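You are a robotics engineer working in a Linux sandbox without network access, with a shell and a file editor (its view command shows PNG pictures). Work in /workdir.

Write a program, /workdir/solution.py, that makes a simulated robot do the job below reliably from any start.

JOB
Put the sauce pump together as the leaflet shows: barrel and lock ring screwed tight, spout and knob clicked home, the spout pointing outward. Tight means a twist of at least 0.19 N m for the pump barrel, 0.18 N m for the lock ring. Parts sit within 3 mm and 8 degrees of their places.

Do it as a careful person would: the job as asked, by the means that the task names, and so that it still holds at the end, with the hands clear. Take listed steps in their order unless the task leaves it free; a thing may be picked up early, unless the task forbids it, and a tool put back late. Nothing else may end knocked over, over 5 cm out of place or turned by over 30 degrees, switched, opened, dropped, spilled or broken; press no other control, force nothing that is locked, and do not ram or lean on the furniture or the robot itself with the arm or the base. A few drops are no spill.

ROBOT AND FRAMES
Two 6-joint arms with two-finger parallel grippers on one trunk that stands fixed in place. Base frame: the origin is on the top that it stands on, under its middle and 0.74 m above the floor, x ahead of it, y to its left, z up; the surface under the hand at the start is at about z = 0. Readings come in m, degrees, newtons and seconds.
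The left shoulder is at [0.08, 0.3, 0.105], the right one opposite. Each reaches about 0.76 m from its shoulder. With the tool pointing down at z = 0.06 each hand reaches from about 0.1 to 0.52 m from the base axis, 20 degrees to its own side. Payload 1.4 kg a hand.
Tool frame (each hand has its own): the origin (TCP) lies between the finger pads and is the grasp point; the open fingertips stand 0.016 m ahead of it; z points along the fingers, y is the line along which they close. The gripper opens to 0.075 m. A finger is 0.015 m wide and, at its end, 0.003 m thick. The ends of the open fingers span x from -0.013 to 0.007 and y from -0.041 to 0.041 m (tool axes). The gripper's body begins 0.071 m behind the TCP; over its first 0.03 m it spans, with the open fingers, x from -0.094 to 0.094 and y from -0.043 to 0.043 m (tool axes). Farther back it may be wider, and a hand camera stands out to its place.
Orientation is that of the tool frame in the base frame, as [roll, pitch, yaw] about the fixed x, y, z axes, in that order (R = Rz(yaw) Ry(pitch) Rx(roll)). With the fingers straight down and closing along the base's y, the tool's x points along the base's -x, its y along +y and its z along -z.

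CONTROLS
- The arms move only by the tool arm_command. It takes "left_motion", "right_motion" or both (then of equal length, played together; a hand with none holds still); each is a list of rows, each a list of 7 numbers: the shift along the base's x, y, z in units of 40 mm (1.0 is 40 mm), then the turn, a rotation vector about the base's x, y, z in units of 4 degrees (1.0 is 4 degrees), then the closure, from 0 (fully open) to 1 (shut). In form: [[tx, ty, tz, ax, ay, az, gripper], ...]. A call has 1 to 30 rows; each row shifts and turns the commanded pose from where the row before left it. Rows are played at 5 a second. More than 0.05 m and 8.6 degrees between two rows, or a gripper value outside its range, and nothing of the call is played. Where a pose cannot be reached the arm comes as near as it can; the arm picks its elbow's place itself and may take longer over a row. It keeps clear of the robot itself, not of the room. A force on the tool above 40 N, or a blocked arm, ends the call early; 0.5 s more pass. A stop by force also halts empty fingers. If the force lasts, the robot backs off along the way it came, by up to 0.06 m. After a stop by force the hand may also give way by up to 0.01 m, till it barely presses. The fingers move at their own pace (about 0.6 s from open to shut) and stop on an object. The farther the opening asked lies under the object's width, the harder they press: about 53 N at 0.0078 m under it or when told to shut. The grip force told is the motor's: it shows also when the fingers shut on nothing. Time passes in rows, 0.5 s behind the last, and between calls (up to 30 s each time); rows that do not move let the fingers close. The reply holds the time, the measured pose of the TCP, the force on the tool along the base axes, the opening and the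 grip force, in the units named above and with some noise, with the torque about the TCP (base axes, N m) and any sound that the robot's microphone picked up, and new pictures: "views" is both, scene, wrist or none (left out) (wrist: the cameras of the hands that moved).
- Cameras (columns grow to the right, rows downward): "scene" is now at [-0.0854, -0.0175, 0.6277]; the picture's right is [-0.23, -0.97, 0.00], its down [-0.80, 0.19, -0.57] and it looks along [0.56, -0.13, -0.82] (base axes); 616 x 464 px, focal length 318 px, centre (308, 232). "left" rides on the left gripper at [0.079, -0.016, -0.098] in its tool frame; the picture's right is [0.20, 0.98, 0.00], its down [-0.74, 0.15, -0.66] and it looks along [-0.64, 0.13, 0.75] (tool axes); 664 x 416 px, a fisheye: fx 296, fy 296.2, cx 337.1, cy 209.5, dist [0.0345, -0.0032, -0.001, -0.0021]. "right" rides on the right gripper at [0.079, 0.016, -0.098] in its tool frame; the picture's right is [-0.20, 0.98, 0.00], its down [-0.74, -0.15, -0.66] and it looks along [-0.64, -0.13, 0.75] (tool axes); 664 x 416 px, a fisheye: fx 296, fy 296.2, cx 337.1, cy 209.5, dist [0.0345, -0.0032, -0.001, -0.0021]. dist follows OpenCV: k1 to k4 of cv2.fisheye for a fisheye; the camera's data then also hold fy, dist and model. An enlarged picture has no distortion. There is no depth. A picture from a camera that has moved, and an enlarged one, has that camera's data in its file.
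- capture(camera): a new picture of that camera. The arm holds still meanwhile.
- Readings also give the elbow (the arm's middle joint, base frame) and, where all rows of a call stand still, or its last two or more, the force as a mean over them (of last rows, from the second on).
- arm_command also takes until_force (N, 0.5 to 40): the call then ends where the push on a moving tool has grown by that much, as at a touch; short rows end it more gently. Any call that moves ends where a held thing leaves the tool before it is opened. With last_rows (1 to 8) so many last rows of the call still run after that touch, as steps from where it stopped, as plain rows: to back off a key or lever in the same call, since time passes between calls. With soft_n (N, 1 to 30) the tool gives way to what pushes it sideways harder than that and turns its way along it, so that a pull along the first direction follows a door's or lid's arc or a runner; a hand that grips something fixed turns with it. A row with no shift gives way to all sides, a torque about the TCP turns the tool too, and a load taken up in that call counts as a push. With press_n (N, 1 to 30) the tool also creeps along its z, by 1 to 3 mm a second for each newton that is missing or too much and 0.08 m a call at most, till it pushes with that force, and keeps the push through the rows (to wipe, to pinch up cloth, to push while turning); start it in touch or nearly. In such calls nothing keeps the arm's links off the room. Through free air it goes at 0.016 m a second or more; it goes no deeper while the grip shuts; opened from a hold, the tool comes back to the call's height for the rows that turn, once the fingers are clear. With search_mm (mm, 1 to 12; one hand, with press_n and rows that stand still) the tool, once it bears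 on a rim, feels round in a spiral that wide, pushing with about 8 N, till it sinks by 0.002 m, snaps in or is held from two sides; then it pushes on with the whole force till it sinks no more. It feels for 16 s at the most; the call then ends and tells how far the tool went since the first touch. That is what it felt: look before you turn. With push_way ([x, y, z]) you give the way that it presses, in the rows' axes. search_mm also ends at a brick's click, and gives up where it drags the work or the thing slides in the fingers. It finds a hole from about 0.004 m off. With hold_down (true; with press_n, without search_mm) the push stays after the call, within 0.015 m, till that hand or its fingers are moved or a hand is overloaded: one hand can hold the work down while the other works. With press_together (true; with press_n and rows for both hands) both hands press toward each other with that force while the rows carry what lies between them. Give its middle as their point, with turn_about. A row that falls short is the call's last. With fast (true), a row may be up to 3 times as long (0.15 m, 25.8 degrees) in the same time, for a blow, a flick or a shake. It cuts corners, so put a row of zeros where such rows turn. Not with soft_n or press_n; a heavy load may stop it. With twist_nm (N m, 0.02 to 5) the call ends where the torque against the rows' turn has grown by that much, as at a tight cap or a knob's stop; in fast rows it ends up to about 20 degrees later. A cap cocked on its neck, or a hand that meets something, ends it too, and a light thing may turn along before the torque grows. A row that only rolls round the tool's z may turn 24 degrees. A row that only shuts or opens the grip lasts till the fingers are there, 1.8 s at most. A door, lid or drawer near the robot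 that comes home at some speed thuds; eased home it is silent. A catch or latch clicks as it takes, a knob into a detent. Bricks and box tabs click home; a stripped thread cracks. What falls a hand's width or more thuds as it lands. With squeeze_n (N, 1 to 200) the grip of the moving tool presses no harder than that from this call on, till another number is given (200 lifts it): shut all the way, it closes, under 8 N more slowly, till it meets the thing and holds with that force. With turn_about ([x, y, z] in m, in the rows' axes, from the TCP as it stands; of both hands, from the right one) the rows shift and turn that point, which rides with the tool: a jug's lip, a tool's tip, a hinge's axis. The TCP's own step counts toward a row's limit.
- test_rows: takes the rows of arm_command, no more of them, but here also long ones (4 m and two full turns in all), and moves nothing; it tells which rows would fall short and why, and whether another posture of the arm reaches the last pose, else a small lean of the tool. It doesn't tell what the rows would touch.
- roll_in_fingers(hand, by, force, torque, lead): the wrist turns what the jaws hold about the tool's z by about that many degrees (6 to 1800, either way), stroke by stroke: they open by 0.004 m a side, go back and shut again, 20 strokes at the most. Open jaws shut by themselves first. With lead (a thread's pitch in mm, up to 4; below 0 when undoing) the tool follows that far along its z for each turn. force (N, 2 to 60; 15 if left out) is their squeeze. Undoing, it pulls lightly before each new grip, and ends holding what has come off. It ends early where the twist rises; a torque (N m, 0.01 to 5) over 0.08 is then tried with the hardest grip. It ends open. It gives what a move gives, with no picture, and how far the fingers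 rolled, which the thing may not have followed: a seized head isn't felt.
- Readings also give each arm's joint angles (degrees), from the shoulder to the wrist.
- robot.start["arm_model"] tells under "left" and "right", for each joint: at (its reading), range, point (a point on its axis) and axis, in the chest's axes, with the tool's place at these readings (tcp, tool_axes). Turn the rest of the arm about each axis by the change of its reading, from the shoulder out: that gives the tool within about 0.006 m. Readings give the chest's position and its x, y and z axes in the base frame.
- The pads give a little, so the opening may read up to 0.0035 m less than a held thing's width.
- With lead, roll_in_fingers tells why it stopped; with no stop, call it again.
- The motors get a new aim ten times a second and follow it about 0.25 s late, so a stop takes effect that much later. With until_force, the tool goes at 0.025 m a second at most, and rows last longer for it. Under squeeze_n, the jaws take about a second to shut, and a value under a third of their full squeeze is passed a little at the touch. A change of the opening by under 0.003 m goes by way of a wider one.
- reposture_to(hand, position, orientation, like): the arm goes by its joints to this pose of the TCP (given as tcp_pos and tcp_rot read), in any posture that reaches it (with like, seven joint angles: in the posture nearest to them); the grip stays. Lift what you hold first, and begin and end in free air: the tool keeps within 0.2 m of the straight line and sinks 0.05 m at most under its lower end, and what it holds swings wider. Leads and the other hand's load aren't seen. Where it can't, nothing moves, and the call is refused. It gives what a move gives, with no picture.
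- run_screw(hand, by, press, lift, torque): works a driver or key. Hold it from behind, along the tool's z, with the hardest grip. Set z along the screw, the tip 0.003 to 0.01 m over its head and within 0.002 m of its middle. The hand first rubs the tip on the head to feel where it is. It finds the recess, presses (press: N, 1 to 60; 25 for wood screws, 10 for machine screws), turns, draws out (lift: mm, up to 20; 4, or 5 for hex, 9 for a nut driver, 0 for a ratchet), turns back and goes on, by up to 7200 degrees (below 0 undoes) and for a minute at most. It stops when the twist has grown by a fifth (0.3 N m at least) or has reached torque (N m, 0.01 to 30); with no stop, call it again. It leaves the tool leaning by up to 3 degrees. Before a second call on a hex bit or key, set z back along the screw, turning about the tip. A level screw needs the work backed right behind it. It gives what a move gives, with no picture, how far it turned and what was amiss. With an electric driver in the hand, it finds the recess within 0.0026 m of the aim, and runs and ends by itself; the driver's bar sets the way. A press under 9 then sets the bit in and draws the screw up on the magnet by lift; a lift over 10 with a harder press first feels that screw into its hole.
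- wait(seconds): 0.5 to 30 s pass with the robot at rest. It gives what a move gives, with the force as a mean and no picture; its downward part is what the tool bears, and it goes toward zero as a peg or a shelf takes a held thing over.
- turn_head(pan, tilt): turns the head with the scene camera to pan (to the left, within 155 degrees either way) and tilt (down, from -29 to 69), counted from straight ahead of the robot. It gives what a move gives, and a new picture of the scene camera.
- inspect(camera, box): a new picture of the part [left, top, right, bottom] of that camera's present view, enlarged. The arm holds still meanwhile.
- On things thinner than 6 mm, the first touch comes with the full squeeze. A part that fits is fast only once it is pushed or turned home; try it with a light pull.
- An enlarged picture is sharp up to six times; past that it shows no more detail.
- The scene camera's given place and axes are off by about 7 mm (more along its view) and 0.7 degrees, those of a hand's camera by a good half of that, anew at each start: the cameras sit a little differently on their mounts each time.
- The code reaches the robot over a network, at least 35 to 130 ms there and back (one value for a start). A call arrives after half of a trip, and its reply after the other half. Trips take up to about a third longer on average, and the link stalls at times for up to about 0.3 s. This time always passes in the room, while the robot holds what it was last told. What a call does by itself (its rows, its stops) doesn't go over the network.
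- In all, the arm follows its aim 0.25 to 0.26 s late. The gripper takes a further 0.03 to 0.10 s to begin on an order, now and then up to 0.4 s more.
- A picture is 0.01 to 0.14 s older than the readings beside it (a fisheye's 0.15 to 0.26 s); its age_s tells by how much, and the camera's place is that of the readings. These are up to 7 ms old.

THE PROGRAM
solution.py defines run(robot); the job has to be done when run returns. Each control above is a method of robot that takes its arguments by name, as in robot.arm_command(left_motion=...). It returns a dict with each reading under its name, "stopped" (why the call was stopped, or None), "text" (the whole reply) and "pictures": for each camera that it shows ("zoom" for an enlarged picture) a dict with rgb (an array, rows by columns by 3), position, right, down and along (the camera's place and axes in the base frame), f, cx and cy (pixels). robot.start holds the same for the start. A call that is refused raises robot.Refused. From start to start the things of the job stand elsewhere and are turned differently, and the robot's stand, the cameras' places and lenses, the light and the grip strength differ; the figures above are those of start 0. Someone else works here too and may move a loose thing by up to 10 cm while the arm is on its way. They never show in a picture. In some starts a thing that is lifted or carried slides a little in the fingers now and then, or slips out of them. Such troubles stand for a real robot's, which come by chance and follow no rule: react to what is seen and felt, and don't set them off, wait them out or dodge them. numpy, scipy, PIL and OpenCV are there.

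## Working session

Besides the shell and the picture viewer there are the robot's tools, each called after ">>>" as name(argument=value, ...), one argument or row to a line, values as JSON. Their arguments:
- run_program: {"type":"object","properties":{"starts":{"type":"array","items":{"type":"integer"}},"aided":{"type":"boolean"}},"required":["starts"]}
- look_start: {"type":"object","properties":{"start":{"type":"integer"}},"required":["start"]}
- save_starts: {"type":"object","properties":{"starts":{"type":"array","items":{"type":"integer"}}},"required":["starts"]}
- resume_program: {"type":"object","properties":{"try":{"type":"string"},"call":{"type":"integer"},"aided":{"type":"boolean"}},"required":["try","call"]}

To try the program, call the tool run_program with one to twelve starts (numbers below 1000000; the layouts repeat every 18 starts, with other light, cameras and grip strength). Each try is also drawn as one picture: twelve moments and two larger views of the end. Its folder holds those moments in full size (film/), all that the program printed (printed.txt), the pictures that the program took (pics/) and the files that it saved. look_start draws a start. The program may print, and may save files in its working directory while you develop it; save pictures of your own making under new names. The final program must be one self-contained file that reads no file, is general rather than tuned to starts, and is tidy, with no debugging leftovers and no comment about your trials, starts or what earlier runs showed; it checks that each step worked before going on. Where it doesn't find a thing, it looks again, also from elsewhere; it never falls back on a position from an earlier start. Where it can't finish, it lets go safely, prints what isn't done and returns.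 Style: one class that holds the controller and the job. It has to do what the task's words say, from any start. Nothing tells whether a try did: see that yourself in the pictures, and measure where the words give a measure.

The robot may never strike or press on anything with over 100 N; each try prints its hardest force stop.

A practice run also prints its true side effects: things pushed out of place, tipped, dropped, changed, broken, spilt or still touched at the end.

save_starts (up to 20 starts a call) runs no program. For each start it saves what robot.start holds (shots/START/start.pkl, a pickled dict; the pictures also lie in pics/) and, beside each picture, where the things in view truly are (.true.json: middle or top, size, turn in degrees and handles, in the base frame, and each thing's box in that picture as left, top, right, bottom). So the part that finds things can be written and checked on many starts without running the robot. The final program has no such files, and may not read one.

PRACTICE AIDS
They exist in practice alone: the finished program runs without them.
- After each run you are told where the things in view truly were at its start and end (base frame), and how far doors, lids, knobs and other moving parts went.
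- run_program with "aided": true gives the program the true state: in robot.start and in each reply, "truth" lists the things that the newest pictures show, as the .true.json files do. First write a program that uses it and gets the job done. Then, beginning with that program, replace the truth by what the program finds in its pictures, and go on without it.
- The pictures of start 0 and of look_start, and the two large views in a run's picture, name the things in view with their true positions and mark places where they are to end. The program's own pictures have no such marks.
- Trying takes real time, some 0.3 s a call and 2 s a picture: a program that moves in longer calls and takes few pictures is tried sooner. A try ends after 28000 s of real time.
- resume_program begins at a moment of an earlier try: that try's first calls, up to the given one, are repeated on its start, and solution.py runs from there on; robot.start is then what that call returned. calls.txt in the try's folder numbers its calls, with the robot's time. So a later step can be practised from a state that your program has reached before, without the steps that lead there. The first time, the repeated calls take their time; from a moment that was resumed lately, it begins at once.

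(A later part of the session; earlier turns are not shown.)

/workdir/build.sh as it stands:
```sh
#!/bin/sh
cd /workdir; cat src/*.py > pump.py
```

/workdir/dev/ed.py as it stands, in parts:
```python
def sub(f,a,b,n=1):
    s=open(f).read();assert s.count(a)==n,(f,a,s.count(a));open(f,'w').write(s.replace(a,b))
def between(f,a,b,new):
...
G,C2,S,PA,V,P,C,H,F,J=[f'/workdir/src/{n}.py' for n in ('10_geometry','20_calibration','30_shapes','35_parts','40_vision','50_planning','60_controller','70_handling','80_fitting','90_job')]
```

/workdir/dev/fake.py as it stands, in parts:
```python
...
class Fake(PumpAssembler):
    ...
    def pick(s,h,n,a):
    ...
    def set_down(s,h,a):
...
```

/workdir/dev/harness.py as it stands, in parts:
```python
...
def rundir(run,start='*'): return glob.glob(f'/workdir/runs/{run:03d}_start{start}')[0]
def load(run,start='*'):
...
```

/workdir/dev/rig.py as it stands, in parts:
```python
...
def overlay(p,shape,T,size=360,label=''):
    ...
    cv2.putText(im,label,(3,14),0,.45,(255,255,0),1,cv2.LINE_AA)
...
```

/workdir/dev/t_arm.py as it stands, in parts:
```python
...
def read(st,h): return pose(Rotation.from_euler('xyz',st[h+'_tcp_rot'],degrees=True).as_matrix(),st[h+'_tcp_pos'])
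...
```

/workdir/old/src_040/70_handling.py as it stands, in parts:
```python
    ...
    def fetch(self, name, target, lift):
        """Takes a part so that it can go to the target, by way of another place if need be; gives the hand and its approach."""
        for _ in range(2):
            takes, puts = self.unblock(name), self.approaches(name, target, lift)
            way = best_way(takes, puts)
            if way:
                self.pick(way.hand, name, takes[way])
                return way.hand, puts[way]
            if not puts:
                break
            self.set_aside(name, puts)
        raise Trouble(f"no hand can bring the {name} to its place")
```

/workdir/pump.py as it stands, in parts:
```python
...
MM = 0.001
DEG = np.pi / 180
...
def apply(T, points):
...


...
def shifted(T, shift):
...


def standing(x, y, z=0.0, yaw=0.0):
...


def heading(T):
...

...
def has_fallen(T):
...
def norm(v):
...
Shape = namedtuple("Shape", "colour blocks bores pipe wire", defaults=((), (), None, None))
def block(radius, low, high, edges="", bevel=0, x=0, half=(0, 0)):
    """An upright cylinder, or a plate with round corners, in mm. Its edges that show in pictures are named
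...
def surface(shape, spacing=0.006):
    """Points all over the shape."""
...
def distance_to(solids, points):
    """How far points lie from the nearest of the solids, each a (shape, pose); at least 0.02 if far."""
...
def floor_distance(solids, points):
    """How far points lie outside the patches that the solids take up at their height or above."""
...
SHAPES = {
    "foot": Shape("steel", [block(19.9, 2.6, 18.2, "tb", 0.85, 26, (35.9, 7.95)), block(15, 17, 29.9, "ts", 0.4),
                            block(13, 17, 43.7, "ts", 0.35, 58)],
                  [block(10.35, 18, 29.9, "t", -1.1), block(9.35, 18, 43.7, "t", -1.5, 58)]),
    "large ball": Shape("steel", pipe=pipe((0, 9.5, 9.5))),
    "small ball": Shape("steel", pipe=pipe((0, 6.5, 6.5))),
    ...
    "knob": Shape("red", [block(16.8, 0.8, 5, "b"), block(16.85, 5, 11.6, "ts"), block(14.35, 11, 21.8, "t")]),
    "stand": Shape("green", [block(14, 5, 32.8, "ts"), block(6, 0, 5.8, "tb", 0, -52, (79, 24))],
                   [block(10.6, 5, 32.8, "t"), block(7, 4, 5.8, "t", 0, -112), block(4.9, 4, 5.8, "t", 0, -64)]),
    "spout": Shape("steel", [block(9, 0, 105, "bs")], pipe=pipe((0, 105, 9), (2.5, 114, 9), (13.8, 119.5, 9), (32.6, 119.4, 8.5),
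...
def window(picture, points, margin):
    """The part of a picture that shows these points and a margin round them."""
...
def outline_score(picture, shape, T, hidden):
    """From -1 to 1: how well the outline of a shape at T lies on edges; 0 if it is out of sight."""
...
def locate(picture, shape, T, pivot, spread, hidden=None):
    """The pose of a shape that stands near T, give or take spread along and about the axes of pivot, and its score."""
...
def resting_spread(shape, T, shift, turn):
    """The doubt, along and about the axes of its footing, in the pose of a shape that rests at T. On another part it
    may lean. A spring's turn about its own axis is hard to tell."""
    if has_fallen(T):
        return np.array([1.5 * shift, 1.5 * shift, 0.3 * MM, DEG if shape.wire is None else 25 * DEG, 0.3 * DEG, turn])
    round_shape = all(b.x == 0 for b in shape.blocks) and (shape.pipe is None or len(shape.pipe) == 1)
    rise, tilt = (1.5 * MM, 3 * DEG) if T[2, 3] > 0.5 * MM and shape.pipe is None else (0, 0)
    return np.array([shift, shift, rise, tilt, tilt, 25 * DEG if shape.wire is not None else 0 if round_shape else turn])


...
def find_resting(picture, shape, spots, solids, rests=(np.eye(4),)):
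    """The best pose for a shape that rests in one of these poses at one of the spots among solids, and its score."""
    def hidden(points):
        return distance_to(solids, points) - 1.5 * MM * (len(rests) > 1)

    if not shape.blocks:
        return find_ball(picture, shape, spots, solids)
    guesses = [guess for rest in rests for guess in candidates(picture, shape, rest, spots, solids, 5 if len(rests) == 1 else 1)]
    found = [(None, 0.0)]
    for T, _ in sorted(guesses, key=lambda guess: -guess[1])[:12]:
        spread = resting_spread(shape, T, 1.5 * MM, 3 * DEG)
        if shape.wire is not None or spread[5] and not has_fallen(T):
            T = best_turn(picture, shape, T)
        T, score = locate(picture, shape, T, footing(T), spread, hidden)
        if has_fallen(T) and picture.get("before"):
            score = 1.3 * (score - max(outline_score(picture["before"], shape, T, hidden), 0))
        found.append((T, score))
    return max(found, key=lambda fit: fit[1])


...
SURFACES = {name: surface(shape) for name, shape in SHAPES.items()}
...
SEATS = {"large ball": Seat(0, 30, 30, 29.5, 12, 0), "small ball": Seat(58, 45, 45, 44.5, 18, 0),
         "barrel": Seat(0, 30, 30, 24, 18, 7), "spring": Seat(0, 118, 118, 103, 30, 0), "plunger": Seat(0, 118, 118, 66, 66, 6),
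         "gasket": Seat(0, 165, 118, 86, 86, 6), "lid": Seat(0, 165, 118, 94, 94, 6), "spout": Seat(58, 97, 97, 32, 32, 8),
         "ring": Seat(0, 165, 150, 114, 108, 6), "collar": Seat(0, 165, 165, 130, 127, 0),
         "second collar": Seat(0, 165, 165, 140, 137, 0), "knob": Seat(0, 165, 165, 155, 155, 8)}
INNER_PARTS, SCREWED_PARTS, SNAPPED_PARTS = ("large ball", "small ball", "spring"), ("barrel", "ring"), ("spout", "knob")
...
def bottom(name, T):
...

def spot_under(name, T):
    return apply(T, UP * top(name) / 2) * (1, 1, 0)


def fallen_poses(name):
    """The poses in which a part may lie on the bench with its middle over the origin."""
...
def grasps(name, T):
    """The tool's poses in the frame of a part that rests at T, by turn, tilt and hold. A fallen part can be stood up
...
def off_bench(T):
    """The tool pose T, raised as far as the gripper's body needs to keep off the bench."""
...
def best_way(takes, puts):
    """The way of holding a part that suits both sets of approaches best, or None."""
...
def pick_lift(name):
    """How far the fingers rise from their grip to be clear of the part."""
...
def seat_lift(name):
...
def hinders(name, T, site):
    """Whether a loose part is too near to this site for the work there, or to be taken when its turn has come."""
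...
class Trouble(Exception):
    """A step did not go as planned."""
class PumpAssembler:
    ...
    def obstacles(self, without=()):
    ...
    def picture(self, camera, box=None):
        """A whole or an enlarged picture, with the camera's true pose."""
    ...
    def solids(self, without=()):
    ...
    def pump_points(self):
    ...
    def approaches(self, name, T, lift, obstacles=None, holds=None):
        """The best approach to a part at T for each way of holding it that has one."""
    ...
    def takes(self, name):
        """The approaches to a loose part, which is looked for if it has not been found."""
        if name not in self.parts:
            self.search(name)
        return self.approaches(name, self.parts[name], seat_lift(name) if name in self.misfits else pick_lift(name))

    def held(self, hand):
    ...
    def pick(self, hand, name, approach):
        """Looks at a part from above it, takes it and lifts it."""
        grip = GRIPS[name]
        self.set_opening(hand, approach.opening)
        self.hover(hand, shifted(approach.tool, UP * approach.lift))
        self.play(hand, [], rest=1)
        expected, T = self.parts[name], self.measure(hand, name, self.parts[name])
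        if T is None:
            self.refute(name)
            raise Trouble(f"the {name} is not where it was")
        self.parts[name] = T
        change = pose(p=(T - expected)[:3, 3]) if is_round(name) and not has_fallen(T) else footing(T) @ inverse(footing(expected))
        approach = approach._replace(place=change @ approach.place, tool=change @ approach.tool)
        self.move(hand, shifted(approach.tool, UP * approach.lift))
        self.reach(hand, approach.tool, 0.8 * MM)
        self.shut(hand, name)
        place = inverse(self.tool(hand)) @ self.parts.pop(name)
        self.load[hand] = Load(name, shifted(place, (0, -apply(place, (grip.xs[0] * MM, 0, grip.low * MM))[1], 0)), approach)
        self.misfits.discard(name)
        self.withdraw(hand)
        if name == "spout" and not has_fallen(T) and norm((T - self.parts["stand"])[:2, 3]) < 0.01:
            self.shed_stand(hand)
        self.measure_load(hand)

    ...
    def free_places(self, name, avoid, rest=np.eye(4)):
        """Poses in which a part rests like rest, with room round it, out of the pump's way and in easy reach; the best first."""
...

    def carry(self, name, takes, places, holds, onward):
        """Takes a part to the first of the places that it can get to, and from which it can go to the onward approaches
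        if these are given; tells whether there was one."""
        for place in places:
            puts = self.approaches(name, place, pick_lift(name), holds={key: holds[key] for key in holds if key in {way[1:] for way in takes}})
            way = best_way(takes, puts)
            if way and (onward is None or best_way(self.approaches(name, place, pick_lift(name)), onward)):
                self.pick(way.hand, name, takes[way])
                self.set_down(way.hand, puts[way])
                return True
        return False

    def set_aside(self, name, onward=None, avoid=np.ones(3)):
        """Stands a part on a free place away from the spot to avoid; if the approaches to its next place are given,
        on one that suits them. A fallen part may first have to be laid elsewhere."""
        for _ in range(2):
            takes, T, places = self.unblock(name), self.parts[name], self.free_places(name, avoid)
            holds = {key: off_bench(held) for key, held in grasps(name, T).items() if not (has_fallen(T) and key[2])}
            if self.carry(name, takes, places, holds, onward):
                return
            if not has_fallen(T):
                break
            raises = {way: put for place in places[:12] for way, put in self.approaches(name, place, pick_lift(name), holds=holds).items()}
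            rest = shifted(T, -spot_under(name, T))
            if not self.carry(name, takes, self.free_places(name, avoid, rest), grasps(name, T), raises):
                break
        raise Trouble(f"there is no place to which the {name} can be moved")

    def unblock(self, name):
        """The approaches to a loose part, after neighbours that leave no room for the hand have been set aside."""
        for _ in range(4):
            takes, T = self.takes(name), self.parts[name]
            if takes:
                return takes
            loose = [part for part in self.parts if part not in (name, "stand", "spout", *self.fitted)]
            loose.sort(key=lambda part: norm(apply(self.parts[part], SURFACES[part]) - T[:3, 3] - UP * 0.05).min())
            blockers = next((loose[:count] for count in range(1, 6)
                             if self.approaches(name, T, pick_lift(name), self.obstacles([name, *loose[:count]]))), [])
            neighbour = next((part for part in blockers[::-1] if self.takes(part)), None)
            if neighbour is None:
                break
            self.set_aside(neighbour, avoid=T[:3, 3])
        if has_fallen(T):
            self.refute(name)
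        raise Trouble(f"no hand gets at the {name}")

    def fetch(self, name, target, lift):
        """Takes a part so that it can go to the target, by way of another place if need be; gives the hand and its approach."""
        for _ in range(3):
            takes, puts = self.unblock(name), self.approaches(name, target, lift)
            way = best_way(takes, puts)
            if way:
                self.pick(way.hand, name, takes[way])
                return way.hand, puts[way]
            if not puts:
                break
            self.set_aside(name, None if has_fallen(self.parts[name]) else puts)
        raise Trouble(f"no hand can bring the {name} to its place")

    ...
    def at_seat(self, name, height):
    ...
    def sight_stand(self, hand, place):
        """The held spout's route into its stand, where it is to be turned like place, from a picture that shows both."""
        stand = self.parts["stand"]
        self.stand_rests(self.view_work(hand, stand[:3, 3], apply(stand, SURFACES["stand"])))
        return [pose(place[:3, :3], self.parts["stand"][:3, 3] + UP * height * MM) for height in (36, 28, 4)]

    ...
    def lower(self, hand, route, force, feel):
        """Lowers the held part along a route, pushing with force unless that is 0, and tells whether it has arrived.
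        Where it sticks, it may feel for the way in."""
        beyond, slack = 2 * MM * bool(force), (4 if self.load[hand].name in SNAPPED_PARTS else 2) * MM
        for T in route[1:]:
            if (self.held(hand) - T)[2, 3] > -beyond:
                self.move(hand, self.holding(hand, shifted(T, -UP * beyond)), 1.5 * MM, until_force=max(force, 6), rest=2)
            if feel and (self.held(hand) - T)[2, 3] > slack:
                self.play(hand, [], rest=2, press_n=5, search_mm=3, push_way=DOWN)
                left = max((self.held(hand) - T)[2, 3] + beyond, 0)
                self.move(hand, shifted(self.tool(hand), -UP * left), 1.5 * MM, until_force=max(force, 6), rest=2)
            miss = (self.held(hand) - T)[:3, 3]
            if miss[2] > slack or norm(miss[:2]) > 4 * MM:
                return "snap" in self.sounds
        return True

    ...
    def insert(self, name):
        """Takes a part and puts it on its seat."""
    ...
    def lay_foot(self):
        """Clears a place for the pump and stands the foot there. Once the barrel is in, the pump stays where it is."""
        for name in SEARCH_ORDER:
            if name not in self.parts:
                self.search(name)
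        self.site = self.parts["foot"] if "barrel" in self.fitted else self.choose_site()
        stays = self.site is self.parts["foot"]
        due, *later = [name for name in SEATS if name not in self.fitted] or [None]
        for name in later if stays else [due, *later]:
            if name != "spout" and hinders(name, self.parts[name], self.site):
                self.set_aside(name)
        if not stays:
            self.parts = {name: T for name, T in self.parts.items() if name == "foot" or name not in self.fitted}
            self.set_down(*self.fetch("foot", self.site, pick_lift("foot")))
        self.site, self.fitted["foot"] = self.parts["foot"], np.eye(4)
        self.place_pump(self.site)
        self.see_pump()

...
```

View /workdir/tmp/a.png

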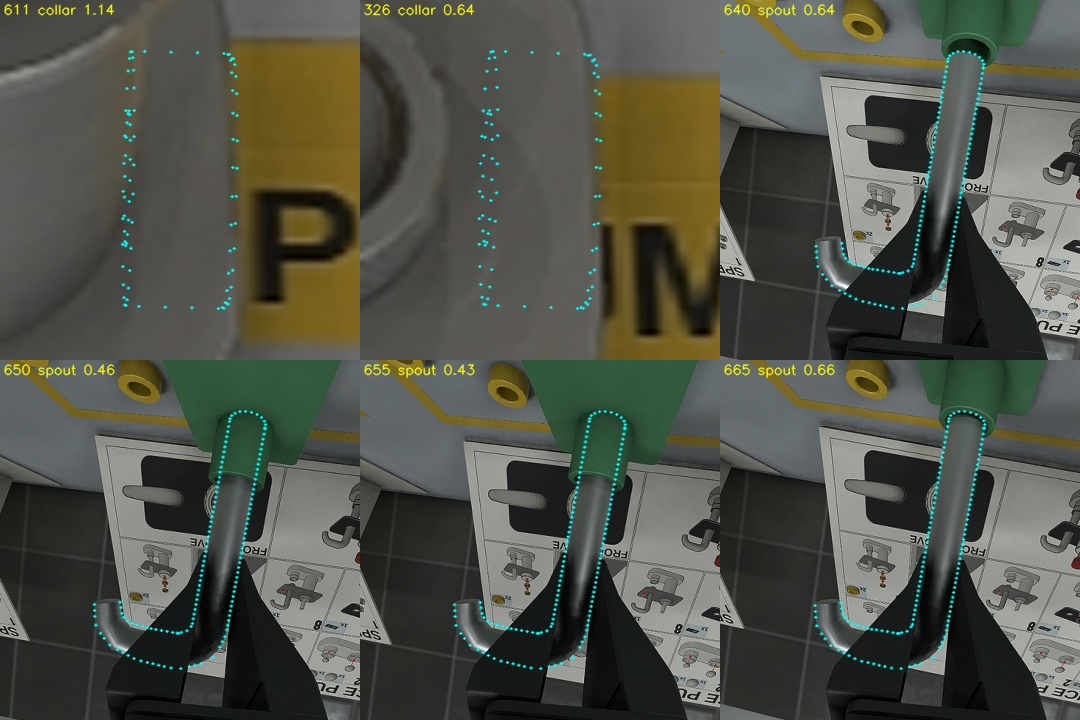

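```bash
cd /workdir && grep -a -A100 "DROP spout" runs/044_start402/log.txt | tail -26 | grep -a "spout\|stand" | cut -c1-180 | head; cat > tmp/t1.py <<'E'
import sys;sys.path[:0]=['/workdir','/workdir/dev']
from fake import *
from harness import rundir
st=pickle.load(open(rundir(44,402)+'/cp_end.pkl','rb'))[1]
j=Fake(st['parts'],st['surroundings'],st['frame']);j.arms=st['arms'];j.surroundings=st['surroundings'];j.site=st['site'];j.fitted=st['fitted']
name='spout';T=j.parts[name];print(T[:3,3],heading(T)/DEG,heading(j.parts['stand'])/DEG,heading(j.site)/DEG)
takes=j.takes(name);print('takes',list(map(tuple,takes)))
puts=j.approaches(name,j.at_seat(name,32),seat_lift(name));print('puts',list(map(tuple,puts)))
for place in j.free_places(name,np.ones(3)):
    a=j.approaches(name,place,pick_lift(name));print(round(heading(place)/DEG),best_way(takes,a),best_way(a,puts),len(a))
E
python3 tmp/t1.py | cut -c1-260 | head -40
```

```text
[695]   fit spout 0.77 at [ 413.82 -179.48    5.8 ] d [0.65 0.   0.17] w [ 0.01 -0.37 -0.05]
[699]   fit spout 0.37 at [ 413.12 -180.46    4.  ] d [-0.09 -1.52  0.  ] w [ 0.   -0.    0.29]
[699] TROUBLE the spout does not rest where it was put ['install', 'insert', 'insert', 'fetch', 'set_aside', 'carry', 'set_down', 'set_down']
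[714]   find stand 0.79 [ 413.08 -178.98] 7 1.3s
[714]   fit spout 0.26 at [ 411.88 -179.77    4.01] d [-0.21 -0.68  0.01] w [ 1.65 -0.5   0.12]
[714]   fit spout 0.61 at [ 412.96 -178.17    3.99] d [ 0.03 -0.18 -0.01] w [  0.97   0.65 -19.87]
[716] TROUBLE there is no place to which the spout can be moved ['install', 'insert', 'insert', 'fetch', 'set_aside']
[729]   find stand 0.79 [ 413.08 -178.98] 7 1.3s
[729]   fit spout 0.26 at [ 411.92 -179.75    4.01] d [-0.17 -0.65  0.01] w [ 1.78 -0.49  0.19]
[729]   fit spout 0.61 at [ 412.96 -178.16    3.99] d [ 0.03 -0.16 -0.01] w [  0.97   0.64 -19.86]
[ 0.41 -0.18  0.  ] -101.05336200724952 6.7981869787906115 72.45944831947659
takes [('right', 0, 0, 0), ('right', 0, -10, 0), ('right', 0, -20, 0), ('right', 0, -30, 0), ('right', 180, 10, 0), ('right', 180, 15, 0), ('right', 180, 20, 0), ('right', 180, 30, 0), ('right', 180, 40, 0)]
puts [('left', 0, -20, 0), ('left', 0, -30, 0), ('left', 180, 30, 0), ('left', 180, 40, 0), ('right', 0, 20, 0), ('right', 0, 30, 0), ('right', 0, 40, 0)]
7 None Way(hand='right', turn=0, tilt=20, hold=0) 5
-8 None Way(hand='right', turn=0, tilt=20, hold=0) 5
22 None Way(hand='right', turn=0, tilt=20, hold=0) 5
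-23 None Way(hand='right', turn=0, tilt=20, hold=0) 5
37 None Way(hand='right', turn=0, tilt=20, hold=0) 5
-38 None Way(hand='right', turn=0, tilt=20, hold=0) 8
52 None Way(hand='right', turn=0, tilt=20, hold=0) 5
-53 None Way(hand='right', turn=0, tilt=20, hold=0) 7
67 None Way(hand='right', turn=0, tilt=20, hold=0) 5
-68 None None 0
82 None Way(hand='right', turn=0, tilt=30, hold=0) 7
-83 Way(hand='right', turn=0, tilt=-10, hold=0) None 6
97 None Way(hand='right', turn=0, tilt=30, hold=0) 5
-98 Way(hand='right', turn=0, tilt=-20, hold=0) None 9
112 None None 0
-113 Way(hand='right', turn=180, tilt=20, hold=0) None 5
127 Way(hand='right', turn=0, tilt=-10, hold=0) None 7
-128 Way(hand='right', turn=180, tilt=15, hold=0) None 5
142 Way(hand='right', turn=180, tilt=20, hold=0) None 9
-143 Way(hand='right', turn=180, tilt=15, hold=0) None 5
157 Way(hand='right', turn=180, tilt=15, hold=0) None 5
-158 Way(hand='right', turn=180, tilt=15, hold=0) None 5
172 Way(hand='right', turn=180, tilt=15, hold=0) None 5
-173 Way(hand='right', turn=180, tilt=15, hold=0) None 5
```

```bash
cd /workdir && for d in runs/0[34]*_start*; do if grep -a -q "slipped" $d/printed.txt 2>/dev/null && ! grep -a -q "PLAN DROP" $d/log.txt 2>/dev/null; then echo "$d: $(grep -a Trouble $d/printed.txt | tr '\n' ' ' | cut -c1-200)"; fi; done | head -20; echo; for d in runs/04[0-3]_start*; do cat $d/printed.txt; done | grep -a Trouble | sort | uniq -c | sort -rn | head -20; ls -d runs/04[0-3]_start* | wc -l; cat dev/ed.py
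```

```text
runs/037_start11: Trouble: the spring slipped out of the fingers. 
runs/037_start15: Trouble: no hand gets at the large ball. Trouble: no hand gets at the large ball. Trouble: no hand gets at the large ball. Trouble: the ring slipped out of the fingers. Trouble: the ring slipped out o
runs/039_start100: Trouble: the foot slipped out of the fingers. Trouble: the foot is not where it was. Trouble: the spring slipped out of the fingers. Trouble: the plunger slipped out of the fingers. Trouble: the plung
runs/039_start105: Trouble: the second collar slipped out of the fingers. 
runs/043_start312: Trouble: the foot slipped out of the fingers. 

     34 Trouble: no hand gets at the spout.
     16 Trouble: the pump is not where it was.
      6 Trouble: the spout slipped out of the fingers.
      6 Trouble: no hand gets at the spring.
      5 Trouble: the spring slipped out of the fingers.
      5 Trouble: the lid slipped out of the fingers.
      5 Trouble: the barrel slipped out of the fingers.
      4 Trouble: the plunger slipped out of the fingers.
      3 Trouble: the ring is not where it was.
      3 Trouble: the gasket slipped out of the fingers.
      2 Trouble: the second collar slipped out of the fingers.
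      2 Trouble: the ring slipped out of the fingers.
      2 Trouble: the left arm was stopped on its way: stopped in row 29 (left hand): the force on the tool passed its limit at 40 N (the readings are from after the stop); the commanded pose is now the measured one.
      2 Trouble: the foot slipped out of the fingers.
      2 Trouble: the collar slipped out of the fingers.
      2 Trouble: something is in the way of the left hand.
      1 Trouble: the spout is not where it was.
      1 Trouble: the spout does not rest where it was put.
      1 Trouble: the small ball slipped out of the fingers.
      1 Trouble: the right arm was stopped on its way: out of reach.
30
def sub(f,a,b,n=1):
    s=open(f).read();assert s.count(a)==n,(f,a,s.count(a));open(f,'w').write(s.replace(a,b))
def between(f,a,b,new):
    s=open(f).read();i=s.index(a);j=s.index(b,i) if b else len(s);open(f,'w').write(s[:i]+new+s[j:])
G,C2,S,PA,V,P,C,H,F,J=[f'/workdir/src/{n}.py' for n in ('10_geometry','20_calibration','30_shapes','35_parts','40_vision','50_planning','60_controller','70_handling','80_fitting','90_job')]
```

```bash
cd /workdir && for d in runs/037_start11 runs/037_start15 runs/039_start100 runs/039_start105 runs/043_start312; do echo $d; grep -a "TROUBLE.*slipped" $d/log.txt | cut -c1-190 | head -8; done; for d in runs/040_start* runs/041_start*; do echo "$d $(grep -a -c 'no hand gets at the spout' $d/printed.txt) $(grep -a 'Not done\|put together' $d/printed.txt | cut -c1-50) $(grep -a 'DROP' $d/log.txt | cut -c1-60 | tr '\n' ' ' | cut -c1-0)" 2>/dev/null; done | head -20
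```

```text
runs/037_start11
[383] TROUBLE the spring slipped out of the fingers ['install', 'insert', 'insert', 'hover_load', 'hover_load', 'hover', 'travel', 'play']
runs/037_start15
[456] TROUBLE the ring slipped out of the fingers ['install', 'insert', 'insert', 'fetch', 'unblock', 'set_aside', 'set_down', 'hover_load', 'hover_load', 'hover', 'travel', 'play']
[532] TROUBLE the ring slipped out of the fingers ['install', 'insert', 'insert', 'fetch', 'unblock', 'set_aside', 'pick', 'pick', 'withdraw', 'move', 'play']
runs/039_start100
[153] TROUBLE the foot slipped out of the fingers ['lay_foot', 'set_down', 'hover_load', 'hover_load', 'hover', 'travel', 'play']
[419] TROUBLE the spring slipped out of the fingers ['install', 'insert', 'insert', 'fetch', 'pick', 'pick', 'withdraw', 'move', 'play']
[482] TROUBLE the plunger slipped out of the fingers ['install', 'insert', 'insert', 'fetch', 'pick', 'pick', 'withdraw', 'move', 'play']
runs/039_start105
[730] TROUBLE the second collar slipped out of the fingers ['install', 'insert', 'insert', 'hover_load', 'hover_load', 'hover', 'travel', 'play']
runs/043_start312
[125] TROUBLE the foot slipped out of the fingers ['lay_foot', 'fetch', 'pick', 'pick', 'withdraw', 'move', 'play']
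runs/040_start200 0 Not done: fitting the spring, fitting the plunger, 
runs/040_start201 0 The pump is put together. 
runs/040_start202 0 Not done: fitting the barrel, fitting the spring,  
runs/040_start203 0 Not done: fitting the large ball, fitting the smal 
runs/040_start204 0 The pump is put together. 
runs/040_start205 6 Not done: fitting the spout, fitting the ring, fit 
runs/041_start206 0 The pump is put together. 
runs/041_start207 0 The pump is put together. 
runs/041_start208 0 The pump is put together. 
runs/041_start209 11 Not done: fitting the spout, fitting the ring, fit 
runs/041_start210 10 Not done: fitting the spout, fitting the ring, fit 
runs/041_start211 7 Not done: fitting the spout, fitting the ring, fit cut: invalid decreasing range
Try 'cut --help' for more information.
cut: invalid decreasing range
Try 'cut --help' for more information.
cut: invalid decreasing range
Try 'cut --help' for more information.
cut: invalid decreasing range
Try 'cut --help' for more information.
cut: invalid decreasing range
Try 'cut --help' for more information.
cut: invalid decreasing range
Try 'cut --help' for more information.
cut: invalid decreasing range
Try 'cut --help' for more information.
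cut: invalid decreasing range
Try 'cut --help' for more information.
cut: invalid decreasing range
Try 'cut --help' for more information.
cut: invalid decreasing range
Try 'cut --help' for more information.
cut: invalid decreasing range
Try 'cut --help' for more information.
cut: invalid decreasing range
Try 'cut --help' for more information.
```

```bash
cd /workdir && rm -rf old/src_044 && cp -r src old/src_044 && python3 - <<'E'
import sys;sys.path.insert(0,'dev')
from ed import *
sub(V,'''            score = 1.3 * (score - max(outline_score(picture["before"], shape, T, hidden), 0))
        found.append((T, score))
''','''            score = 1.3 * (score - max(outline_score(picture["before"], shape, T, hidden), 0))
        if not has_fallen(T) or (distance_to(solids, apply(T, surface(shape))) < -MM).mean() < 0.15:
            found.append((T, score))
''')
sub(H,'''        return self.approaches(name, self.parts[name], seat_lift(name) if name in self.misfits else pick_lift(name))
''','''        T, obstacles = self.parts[name], self.obstacles([name])
        support = (np.abs(obstacles[:, 2] - T[2, 3]) < 2 * MM) & is_raised(name, T)
        return self.approaches(name, T, seat_lift(name) if name in self.misfits else pick_lift(name), obstacles[~support])
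''')
sub(P,'''def spot_under(name, T):''','''def is_raised(name, T):
    """Whether a part rests on another one."""
    return name != "spout" and bottom(name, T) > 1.5 * MM and not has_fallen(T)


def spot_under(name, T):''')
sub(F,'''        beyond, slack = 2 * MM * bool(force), (4 if self.load[hand].name in SNAPPED_PARTS else 2) * MM
''','''        beyond, (slack, sway) = 2 * MM * bool(force), MM * np.array((4, 10) if self.load[hand].name in SNAPPED_PARTS else (2, 4))
''')
sub(F,'''norm(miss[:2]) > 4 * MM:''','''norm(miss[:2]) > sway:''')
sub(H,'''            if self.carry(name, takes, places, holds, onward):
                return
''','''            if self.carry(name, takes, places, holds, onward) or onward and self.carry(name, takes, self.chance.permutation(places), holds, None):
                return
''')
sub(H,'''            self.set_aside(name, None if has_fallen(self.parts[name]) else puts)''','''            self.set_aside(name, puts)''')
sub(H,'''if the approaches to its next place are given,
        on one that suits them. A fallen''','''if the approaches to its next place are given,
        on one that suits them if it can. A fallen''')
sub(J,'''            if name != "spout" and hinders(name, self.parts[name], self.site):
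''','''            T = self.parts[name]
            on_lid = is_raised(name, T) and norm((T - self.parts["lid"])[:3, 3]) < 0.11
            if name != "spout" and hinders(name, T, self.site) or on_lid:
''')
E
./build.sh; grep -n "def lay_foot" -A24 pump.py
```

```text
2052:    def lay_foot(self):
2053-        """Clears a place for the pump and stands the foot there. Once the barrel is in, the pump stays where it is."""
2054-        for name in SEARCH_ORDER:
2055-            if name not in self.parts:
2056-                self.search(name)
2057-        self.site = self.parts["foot"] if "barrel" in self.fitted else self.choose_site()
2058-        stays = self.site is self.parts["foot"]
2059-        due, *later = [name for name in SEATS if name not in self.fitted] or [None]
2060-        for name in later if stays else [due, *later]:
2061-            T = self.parts[name]
2062-            on_lid = is_raised(name, T) and norm((T - self.parts["lid"])[:3, 3]) < 0.11
2063-            if name != "spout" and hinders(name, T, self.site) or on_lid:
2064-                self.set_aside(name)
2065-        if not stays:
2066-            self.parts = {name: T for name, T in self.parts.items() if name == "foot" or name not in self.fitted}
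2067-            self.set_down(*self.fetch("foot", self.site, pick_lift("foot")))
2068-        self.site, self.fitted["foot"] = self.parts["foot"], np.eye(4)
2069-        self.place_pump(self.site)
2070-        self.see_pump()
2071-
2072-    def lies_inside(self, name):
2073-        """Looks into a bore to see whether a ball or the spring lies in it; if not, it counts as lost."""
2074-        for _ in range(3):
2075-            mouth, T = self.at_seat(name, SEATS[name].entry)[:3, 3], self.parts[name]
2076-            picture = self.look_at(mouth, 0.03, (0.052, -0.016, 0.04))
```

```bash
cd /workdir && python3 - <<'E'
import sys;sys.path.insert(0,'dev')
from ed import *
between(P,'def is_raised(name, T):','def spot_under','')
sub(H,'''        support = (np.abs(obstacles[:, 2] - T[2, 3]) < 2 * MM) & is_raised(name, T)
''','''        support = np.abs(obstacles[:, 2] - bottom(name, T)) < min(bottom(name, T), 2.5 * MM)
''')
sub(H,'''"""The approaches to a loose part, which is looked for if it has not been found."""''','''"""The approaches to a loose part, which is looked for if it has not been found. What it rests on is no obstacle."""''')
sub(J,'''            T = self.parts[name]
            on_lid = is_raised(name, T) and norm((T - self.parts["lid"])[:3, 3]) < 0.11
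            if name != "spout" and hinders(name, T, self.site) or on_lid:
''','''            if name != "spout" and (hinders(name, self.parts[name], self.site) or self.lies_on_lid(name)):
''')
sub(J,'''    def lay_foot(self):''','''    def lies_on_lid(self, name):
        spot = spot_under(name, self.parts[name])
        return name != "lid" and floor_distance([(SHAPES["lid"], self.parts["lid"])], spot[None])[0] < 0

    def lay_foot(self):''')
E
./build.sh; cat > tmp/t2.py <<'E'
import sys;sys.path[:0]=['/workdir','/workdir/dev']
from fake import *
from harness import rundir
for start,name in ((401,'second collar'),(404,'collar'),(402,'spout')):
    st=pickle.load(open(rundir(44,start)+'/cp_end.pkl','rb'))[1]
    j=Fake(st['parts'],st['surroundings'],st['frame']);j.arms=st['arms'];j.surroundings=st['surroundings'];j.site=st['site'];j.fitted=st['fitted']
    if start==404: j.parts[name]=standing(.3535,-.2094,.0058)
    if name not in j.parts: print('missing');continue
    print(start,j.parts[name][:3,3]*1e3,len(j.takes(name)))
    j.put_in=lambda *a:True;j.shed_stand=lambda *a:None
    for k in range(4):
        try: j.setbacks=k;print(j.fetch(name,j.at_seat(name,SEATS[name].let_go),seat_lift(name))[0]);break
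        except Trouble as t: print(t)
    print(j.log)
E
python3 tmp/t2.py | cut -c1-400 | head -30
```

```text
401 [ 351.38 -117.24    2.78] 0
no hand gets at the second collar
no hand gets at the second collar
no hand gets at the second collar
no hand gets at the second collar
[]
404 [ 353.5 -209.4    5.8] 8
right
['collar:r30/2.2']
402 [ 412.96 -178.16    3.99] 9
no hand can bring the spout to its place
no hand can bring the spout to its place
no hand can bring the spout to its place
no hand can bring the spout to its place
['spout:r18/2.2 ASIDE[ 0.41 -0.18]t17/2.8', 'spout:r17/2.8 ASIDE[ 0.41 -0.18]t17/2.8', 'spout:r17/2.8 ASIDE[ 0.41 -0.18]t17/2.3', 'spout:r22/2.1 ASIDE[ 0.41 -0.18]t22/1.6', 'spout:r12/1.5 ASIDE[ 0.41 -0.18]t12/2.0', 'spout:r32/2.5 ASIDE[ 0.41 -0.18]t32/2.4', 'spout:r17/2.6 ASIDE[ 0.41 -0.18]t17/1.5', 'spout:r17/1.5 ASIDE[ 0.41 -0.18]t17/2.0', 'spout:r17/1.8 ASIDE[ 0.41 -0.18]t17/1.6', 'spout:r22/0
```

```bash
cd /workdir && python3 - <<'E' | head
import json,glob
for f in sorted(glob.glob('shots/*/pics/*.true.json')+glob.glob('shots/*/*.true.json')):
    t=json.load(open(f));t=t if isinstance(t,list) else t.get('things',t)
    x=[a for a in t if 'drying' in a['name']]
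    if x: print(x[0]);break
E
ls dev; cat > tmp/t3.py <<'E'
import sys;sys.path[:0]=['/workdir','/workdir/dev']
from pump import *
from harness import *
from rig import overlay
np.set_printoptions(precision=2,suppress=True,linewidth=220)
cases=[]
for start in range(306,318):
    L=load(43,start)
    es=[e for e in L['log'] if e['n'] in L['extra'] and e['name']=='inspect' and e['args']['camera']!='scene' and 'spout' in [l.name for l in L['extra'][e['n']]['load'].values() if l]]
    e=es[0];x=L['extra'][e['n']];p=picture(L,e);p['pose']=x['pose'];cases.append((p,x['parts']['stand'],x))
pickle.dump(cases,open('tmp/standcases.pkl','wb'))
ims=[]
for p,T,x in cases[:6]:
    U,sc=locate(p,SHAPES['stand'],T,T,(MM,MM,.3*MM,0,0,DEG));print(sc,(U-T)[:3,3]*1e3)
    ims.append(overlay(p,SHAPES['stand'],U,size=460))
cv2.imwrite('tmp/a.png',np.vstack([np.hstack(ims[:3]),np.hstack(ims[3:])])[...,::-1])
E
python3 tmp/t3.py | head
```

```text
{'name': 'drying block', 'centre': [0.321, -0.221, 0.017], 'size': [0.06, 0.17, 0.034], 'yaw': -101.0, 'tilt': 0, 'foot_top_z': [0.0, 0.034]}
__pycache__
base.py
calls.py
drops.py
ed.py
fake.py
full.py
harness.py
lint.py
pp.py
rig.py
shot.py
study1.py
study2.py
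study3.py
study4.py
t_absent.py
t_arm.py
t_b2.py
t_ball.py
t_c.py
t_dims.py
t_dims2.py
t_dims3.py
t_dims4.py
t_drops.py
t_drops2.py
t_fallen.py
t_false.py
t_false2.py
t_find.py
t_finger.py
t_fresh.py
t_glint.py
t_inner.py
t_inner2.py
t_inner3.py
t_limit.py
t_low.py
t_lower.py
t_map.py
t_mem.py
t_moved.py
t_reach.py
t_scene.py
t_servo.py
t_servo2.py
t_sides.py
t_site.py
t_spring.py
t_stand.py
t_thread.py
t_track.py
t_views.py
t_wall.py
worlds.py
0.5877813165299519 [-0.27  0.47  0.09]
0.5423221714900811 [-0.25  1.04  0.15]
0.5430436011887764 [0.13 0.2  0.08]
0.5713170536212707 [-0.07  0.43  0.09]
0.6347195268536783 [-2.09  1.09 -0.04]
0.577405806269221 [ 0.26 -0.23  0.09]
```

View /workdir/tmp/a.png

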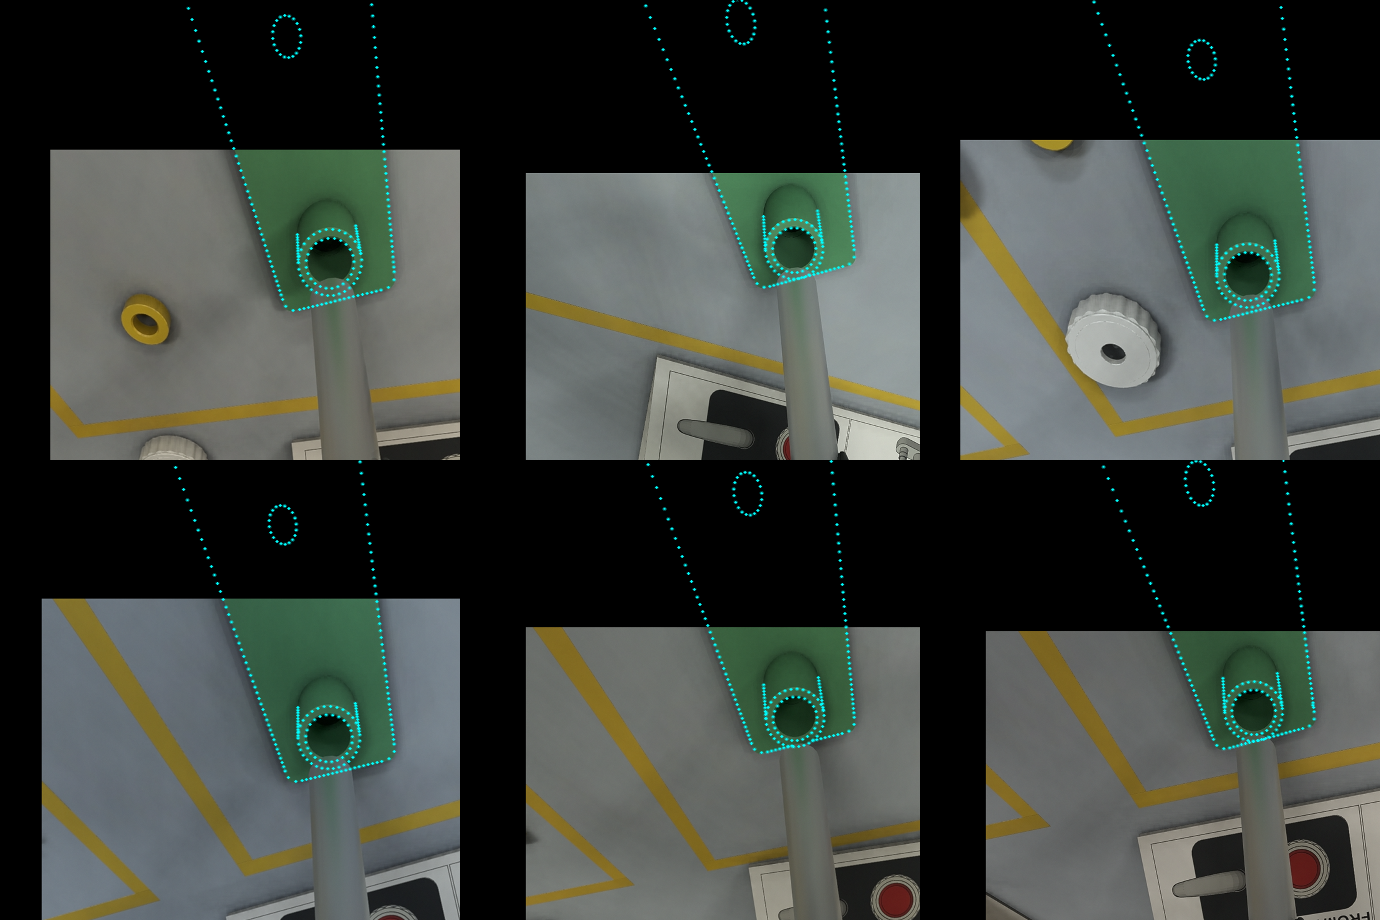

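```bash
cd /workdir && cat > tmp/t4.py <<'E'
import sys;sys.path[:0]=['/workdir','/workdir/dev']
from pump import *
from harness import *
np.set_printoptions(precision=2,suppress=True,linewidth=220)
cases=[]
for start in range(306,318):
    L=load(43,start);d=L['dir'];p=pickle.load(open(d+'/first.pkl','rb'));p['rgb']=p['rgb'].astype(np.float32)
    T=pickle.load(open(d+'/cp_calibrate_left.pkl','rb'))[1]['parts']['stand'];cases.append(('s',window(p,apply(T,SURFACES['stand']),.02),T))
    es=[e for e in L['log'] if e['n'] in L['extra'] and e['name']=='inspect' and e['args']['camera']!='scene' and 'spout' in [l.name for l in L['extra'][e['n']]['load'].values() if l]]
    e=es[0];x=L['extra'][e['n']];p=picture(L,e);p['pose']=x['pose'];cases.append(('h',p,x['parts']['stand']))
def model(cup=32.8,plate=5.8,r=6,x=-52,hx=85,hy=30,ro=14,ri=10.6,h1=(7,-112),h2=(4.9,-64)):
    return Shape("green", [block(ro, 5, cup, "ts"), block(r, 0, plate, "tb", 0, x, (hx-r, hy-r))],[block(ri, 5, cup, "t"), block(h1[0], 4, plate, "t", 0, h1[1]), block(h2[0], 4, plate, "t", 0, h2[1])])
def job(k):
    sh=model(**k);r={'s':[],'h':[]}
    for c,p,T in cases: r[c].append(locate(p,sh,T,T,(MM,MM,0,0,0,DEG))[1])
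    return k,np.mean(r['s']),np.mean(r['h'])
from multiprocessing import Pool
ks=[{},dict(cup=34,plate=8),dict(cup=34,plate=8,r=3),dict(cup=34,plate=8,r=4,x=-53),dict(cup=34,plate=8,r=4,x=-51),dict(cup=33.5,plate=7.5,r=4),dict(cup=33.5,plate=7,r=4),dict(cup=34,plate=6,r=4)]
with Pool(4) as P:
    for r in P.imap(job,ks): print(r[0],'%.3f %.3f'%r[1:],flush=True)
E
nproc; OMP_NUM_THREADS=1 python3 tmp/t4.py | head
```

```text
2
{} 0.790 0.559
{'cup': 34, 'plate': 8} 0.765 0.634
{'cup': 34, 'plate': 8, 'r': 3} 0.760 0.651
{'cup': 34, 'plate': 8, 'r': 4, 'x': -53} 0.736 0.591
{'cup': 34, 'plate': 8, 'r': 4, 'x': -51} 0.749 0.599
{'cup': 33.5, 'plate': 7.5, 'r': 4} 0.783 0.651
{'cup': 33.5, 'plate': 7, 'r': 4} 0.791 0.620
{'cup': 34, 'plate': 6, 'r': 4} 0.784 0.530
```

```bash
cd /workdir && python3 - <<'E'
s=open('tmp/t4.py').read()
s=s[:s.index('ks=[')]+'''
best=dict(cup=33.5,plate=7.5,r=4,x=-52,hx=85,hy=30,ro=14,ri=10.6,h1=(7,-112),h2=(4.9,-64))
with Pool(2) as P:
    score=sum(job(best)[1:])
    for key,step in (('r',1),('hx',.4),('hy',.3),('ro',.3),('ri',.3),('x',.4),('h1',(.4,0)),('h1',(0,.6)),('h2',(.4,0)),('h2',(0,.6)),('cup',.4),('plate',.3)):
        for _ in range(2):
            rs=P.map(job,[dict(best,**{key:tuple(np.array(best[key])+s*np.array(step)) if key[0]=='h' and key[1] in '12' else best[key]+s*step}) for s in (-1,1)])
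            r=max(rs,key=lambda r:r[1]+r[2])
            if r[1]+r[2]<=score+.002: break
            best,score=r[0],r[1]+r[2];print(key,best[key],'%.3f %.3f'%r[1:],flush=True)
print(best)
'''
open('tmp/t4.py','w').write(s)
E
OMP_NUM_THREADS=1 timeout 570 python3 tmp/t4.py | head -30
```

```text
x -51.6 0.789 0.664
{'cup': 33.5, 'plate': 7.5, 'r': 4, 'x': -51.6, 'hx': 85, 'hy': 30, 'ro': 14, 'ri': 10.6, 'h1': (7, -112), 'h2': (4.9, -64)}
```

```bash
cd /workdir && python3 - <<'E'
import sys;sys.path.insert(0,'dev')
from ed import *
sub(PA,'''[block(14, 5, 32.8, "ts"), block(6, 0, 5.8, "tb", 0, -52, (79, 24))],
                   [block(10.6, 5, 32.8, "t"), block(7, 4, 5.8, "t", 0, -112), block(4.9, 4, 5.8, "t", 0, -64)]),''','''[block(14, 5, 33.5, "ts"), block(4, 0, 7.5, "tb", 0, -51.7, (81, 26))],
                   [block(10.6, 5, 33.5, "t"), block(7, 4, 7.5, "t", 0, -112), block(4.9, 4, 7.5, "t", 0, -64)]),''')
sub(F,'for height in (36, 28, 4)]','for height in (37, 28, 4)]')
sub(V,'rise, tilt = (1.5 * MM, 3 * DEG) if','rise, tilt = (0.5 * MM, 3 * DEG) if')
between(H,'    def carry(self, name, takes','    def unblock','''    def suits(self, name, place, onward):
        """Whether a part can go from a place to one of the onward approaches, if these are given."""
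        return onward is None or best_way(self.approaches(name, place, pick_lift(name)), onward)

    def carry(self, name, takes, places, holds, onward=None):
        """Takes a part to the first of the places that it can get to and that suits; tells whether there was one."""
        holds = {key: held for key, held in holds.items() if key in {way[1:] for way in takes}}
        for place in places if holds else ():
            puts = self.approaches(name, place, pick_lift(name), holds=holds)
            way = best_way(takes, puts)
            if way and self.suits(name, place, onward):
                self.pick(way.hand, name, takes[way])
                self.set_down(way.hand, puts[way])
                return True
        return False

    def set_aside(self, name, onward=None, avoid=np.ones(3)):
        """Stands a part on a free place away from the spot to avoid, if possible on one that suits the onward
        approaches. A fallen part may first have to be laid elsewhere."""
        for relaid in (False, True):
            takes, T, places = self.unblock(name), self.parts[name], self.free_places(name, avoid)
            holds = {key: off_bench(held) for key, held in grasps(name, T).items() if not (has_fallen(T) and key[2])}
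            if self.carry(name, takes, places, holds, onward):
                return
            if relaid or not has_fallen(T):
                break
            raises = {way: put for place in places[:12] if self.suits(name, place, onward)
                      for way, put in self.approaches(name, place, pick_lift(name), holds=holds).items()}
            beds = self.free_places(name, avoid, shifted(T, -spot_under(name, T)))
            if not (raises and self.carry(name, takes, beds, grasps(name, T), raises)):
                break
        if not (onward and self.carry(name, takes, self.chance.permutation(places), holds)):
            raise Trouble(f"there is no place to which the {name} can be moved")

''')
E
./build.sh; cat > tmp/t5.py <<'E'
"""offline: parts fallen at random places near the carry way; can the plan get them back and to the seat?"""
import sys;sys.path[:0]=['/workdir','/workdir/dev']
from fake import *
from harness import rundir
from multiprocessing import Pool
def case(a):
    start,name,k=a;rng=np.random.default_rng(start*100+k)
    st=pickle.load(open(rundir(43,start)+f'/cp_{name}.pkl','rb'))[1]
    j=Fake(st['parts'],st['surroundings'],st['frame']);j.arms=st['arms'];j.surroundings=st['surroundings'];j.site=st['site'];j.fitted=st['fitted']
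    a,b=j.parts[name][:3,3]*(1,1,0),j.at_seat(name,0)[:3,3]*(1,1,0);rests=fallen_poses(name)
    for _ in range(500):
        T=shifted(rests[rng.integers(len(rests))],a+(b-a)*rng.uniform()**1.5+np.r_[rng.normal(size=2)*.035,0])
        pts=apply(T,SURFACES[name])
        if distance_to(j.solids([name]),pts).min()>0 and cKDTree(j.surroundings).query(pts)[0].min()>.01: break
    j.parts[name]=T;j.last_seen[name]=spot_under(name,T);j.put_in=lambda *a:True;j.shed_stand=lambda *a:None;j.refute=lambda *a:None
    t=time.process_time();res=[]
    for s in range(1,4):
        try: j.setbacks=s;j.lay_foot();j.fetch(name,j.at_seat(name,SEATS[name].let_go),seat_lift(name));res.append('OK');break
        except Trouble as e: res.append(str(e)[:22])
    return f"{start} {name} {k} pump {cKDTree(j.pump_points()[:,:2]).query(pts[:,:2])[0].min()*1e3:.0f} at {spot_under(name,T)[:2]} cpu {time.process_time()-t:.0f} moves {len(j.log)} {res}"
if __name__=='__main__':
    with Pool(2) as P:
        for r in P.imap(case,[(s,sys.argv[1],k) for s in range(306,318) for k in range(int(sys.argv[2]))]): print(r,flush=True)
E
OMP_NUM_THREADS=1 timeout 570 python3 tmp/t5.py spout 2 | cut -c1-170 | head -40
```

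```text
306 spout 0 pump 36 at [ 0.28 -0.07] cpu 3 moves 3 ['OK']
306 spout 1 pump 95 at [ 0.37 -0.05] cpu 1 moves 2 ['OK']
307 spout 0 pump 0 at [0.23 0.01] cpu 6 moves 3 ['OK']
307 spout 1 pump 1 at [0.28 0.02] cpu 9 moves 3 ['OK']
308 spout 0 pump 136 at [ 0.36 -0.1 ] cpu 3 moves 3 ['OK']
308 spout 1 pump 145 at [ 0.39 -0.14] cpu 6 moves 4 ['OK']
309 spout 0 pump 56 at [ 0.31 -0.07] cpu 1 moves 4 ['OK']
309 spout 1 pump 1 at [0.18 0.04] cpu 1 moves 2 ['OK']
310 spout 0 pump 39 at [ 0.25 -0.03] cpu 3 moves 3 ['OK']
310 spout 1 pump 20 at [ 0.27 -0.07] cpu 3 moves 3 ['OK']
311 spout 0 pump 1 at [ 0.3  -0.05] cpu 3 moves 3 ['OK']
311 spout 1 pump 1 at [ 0.32 -0.04] cpu 3 moves 0 ['no hand gets at the sp', 'no hand gets at the sp', 'no hand gets at the sp']
312 spout 0 pump 94 at [ 0.38 -0.07] cpu 1 moves 4 ['OK']
312 spout 1 pump 69 at [ 0.4  -0.06] cpu 4 moves 3 ['OK']
313 spout 0 pump 44 at [ 0.33 -0.12] cpu 1 moves 2 ['OK']
313 spout 1 pump 18 at [ 0.31 -0.11] cpu 4 moves 3 ['OK']
314 spout 0 pump 14 at [ 0.31 -0.1 ] cpu 3 moves 5 ['OK']
314 spout 1 pump 36 at [ 0.3  -0.15] cpu 3 moves 3 ['OK']
315 spout 0 pump 14 at [ 0.3  -0.11] cpu 4 moves 3 ['OK']
315 spout 1 pump 7 at [ 0.32 -0.08] cpu 8 moves 3 ['OK']
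316 spout 0 pump 82 at [ 0.3  -0.05] cpu 2 moves 2 ['OK']
316 spout 1 pump 59 at [ 0.31 -0.05] cpu 1 moves 2 ['OK']
317 spout 0 pump 0 at [ 0.21 -0.06] cpu 3 moves 0 ['no hand gets at the sp', 'no hand gets at the sp', 'no hand gets at the sp']
317 spout 1 pump 58 at [ 0.3  -0.16] cpu 4 moves 3 ['OK']
```

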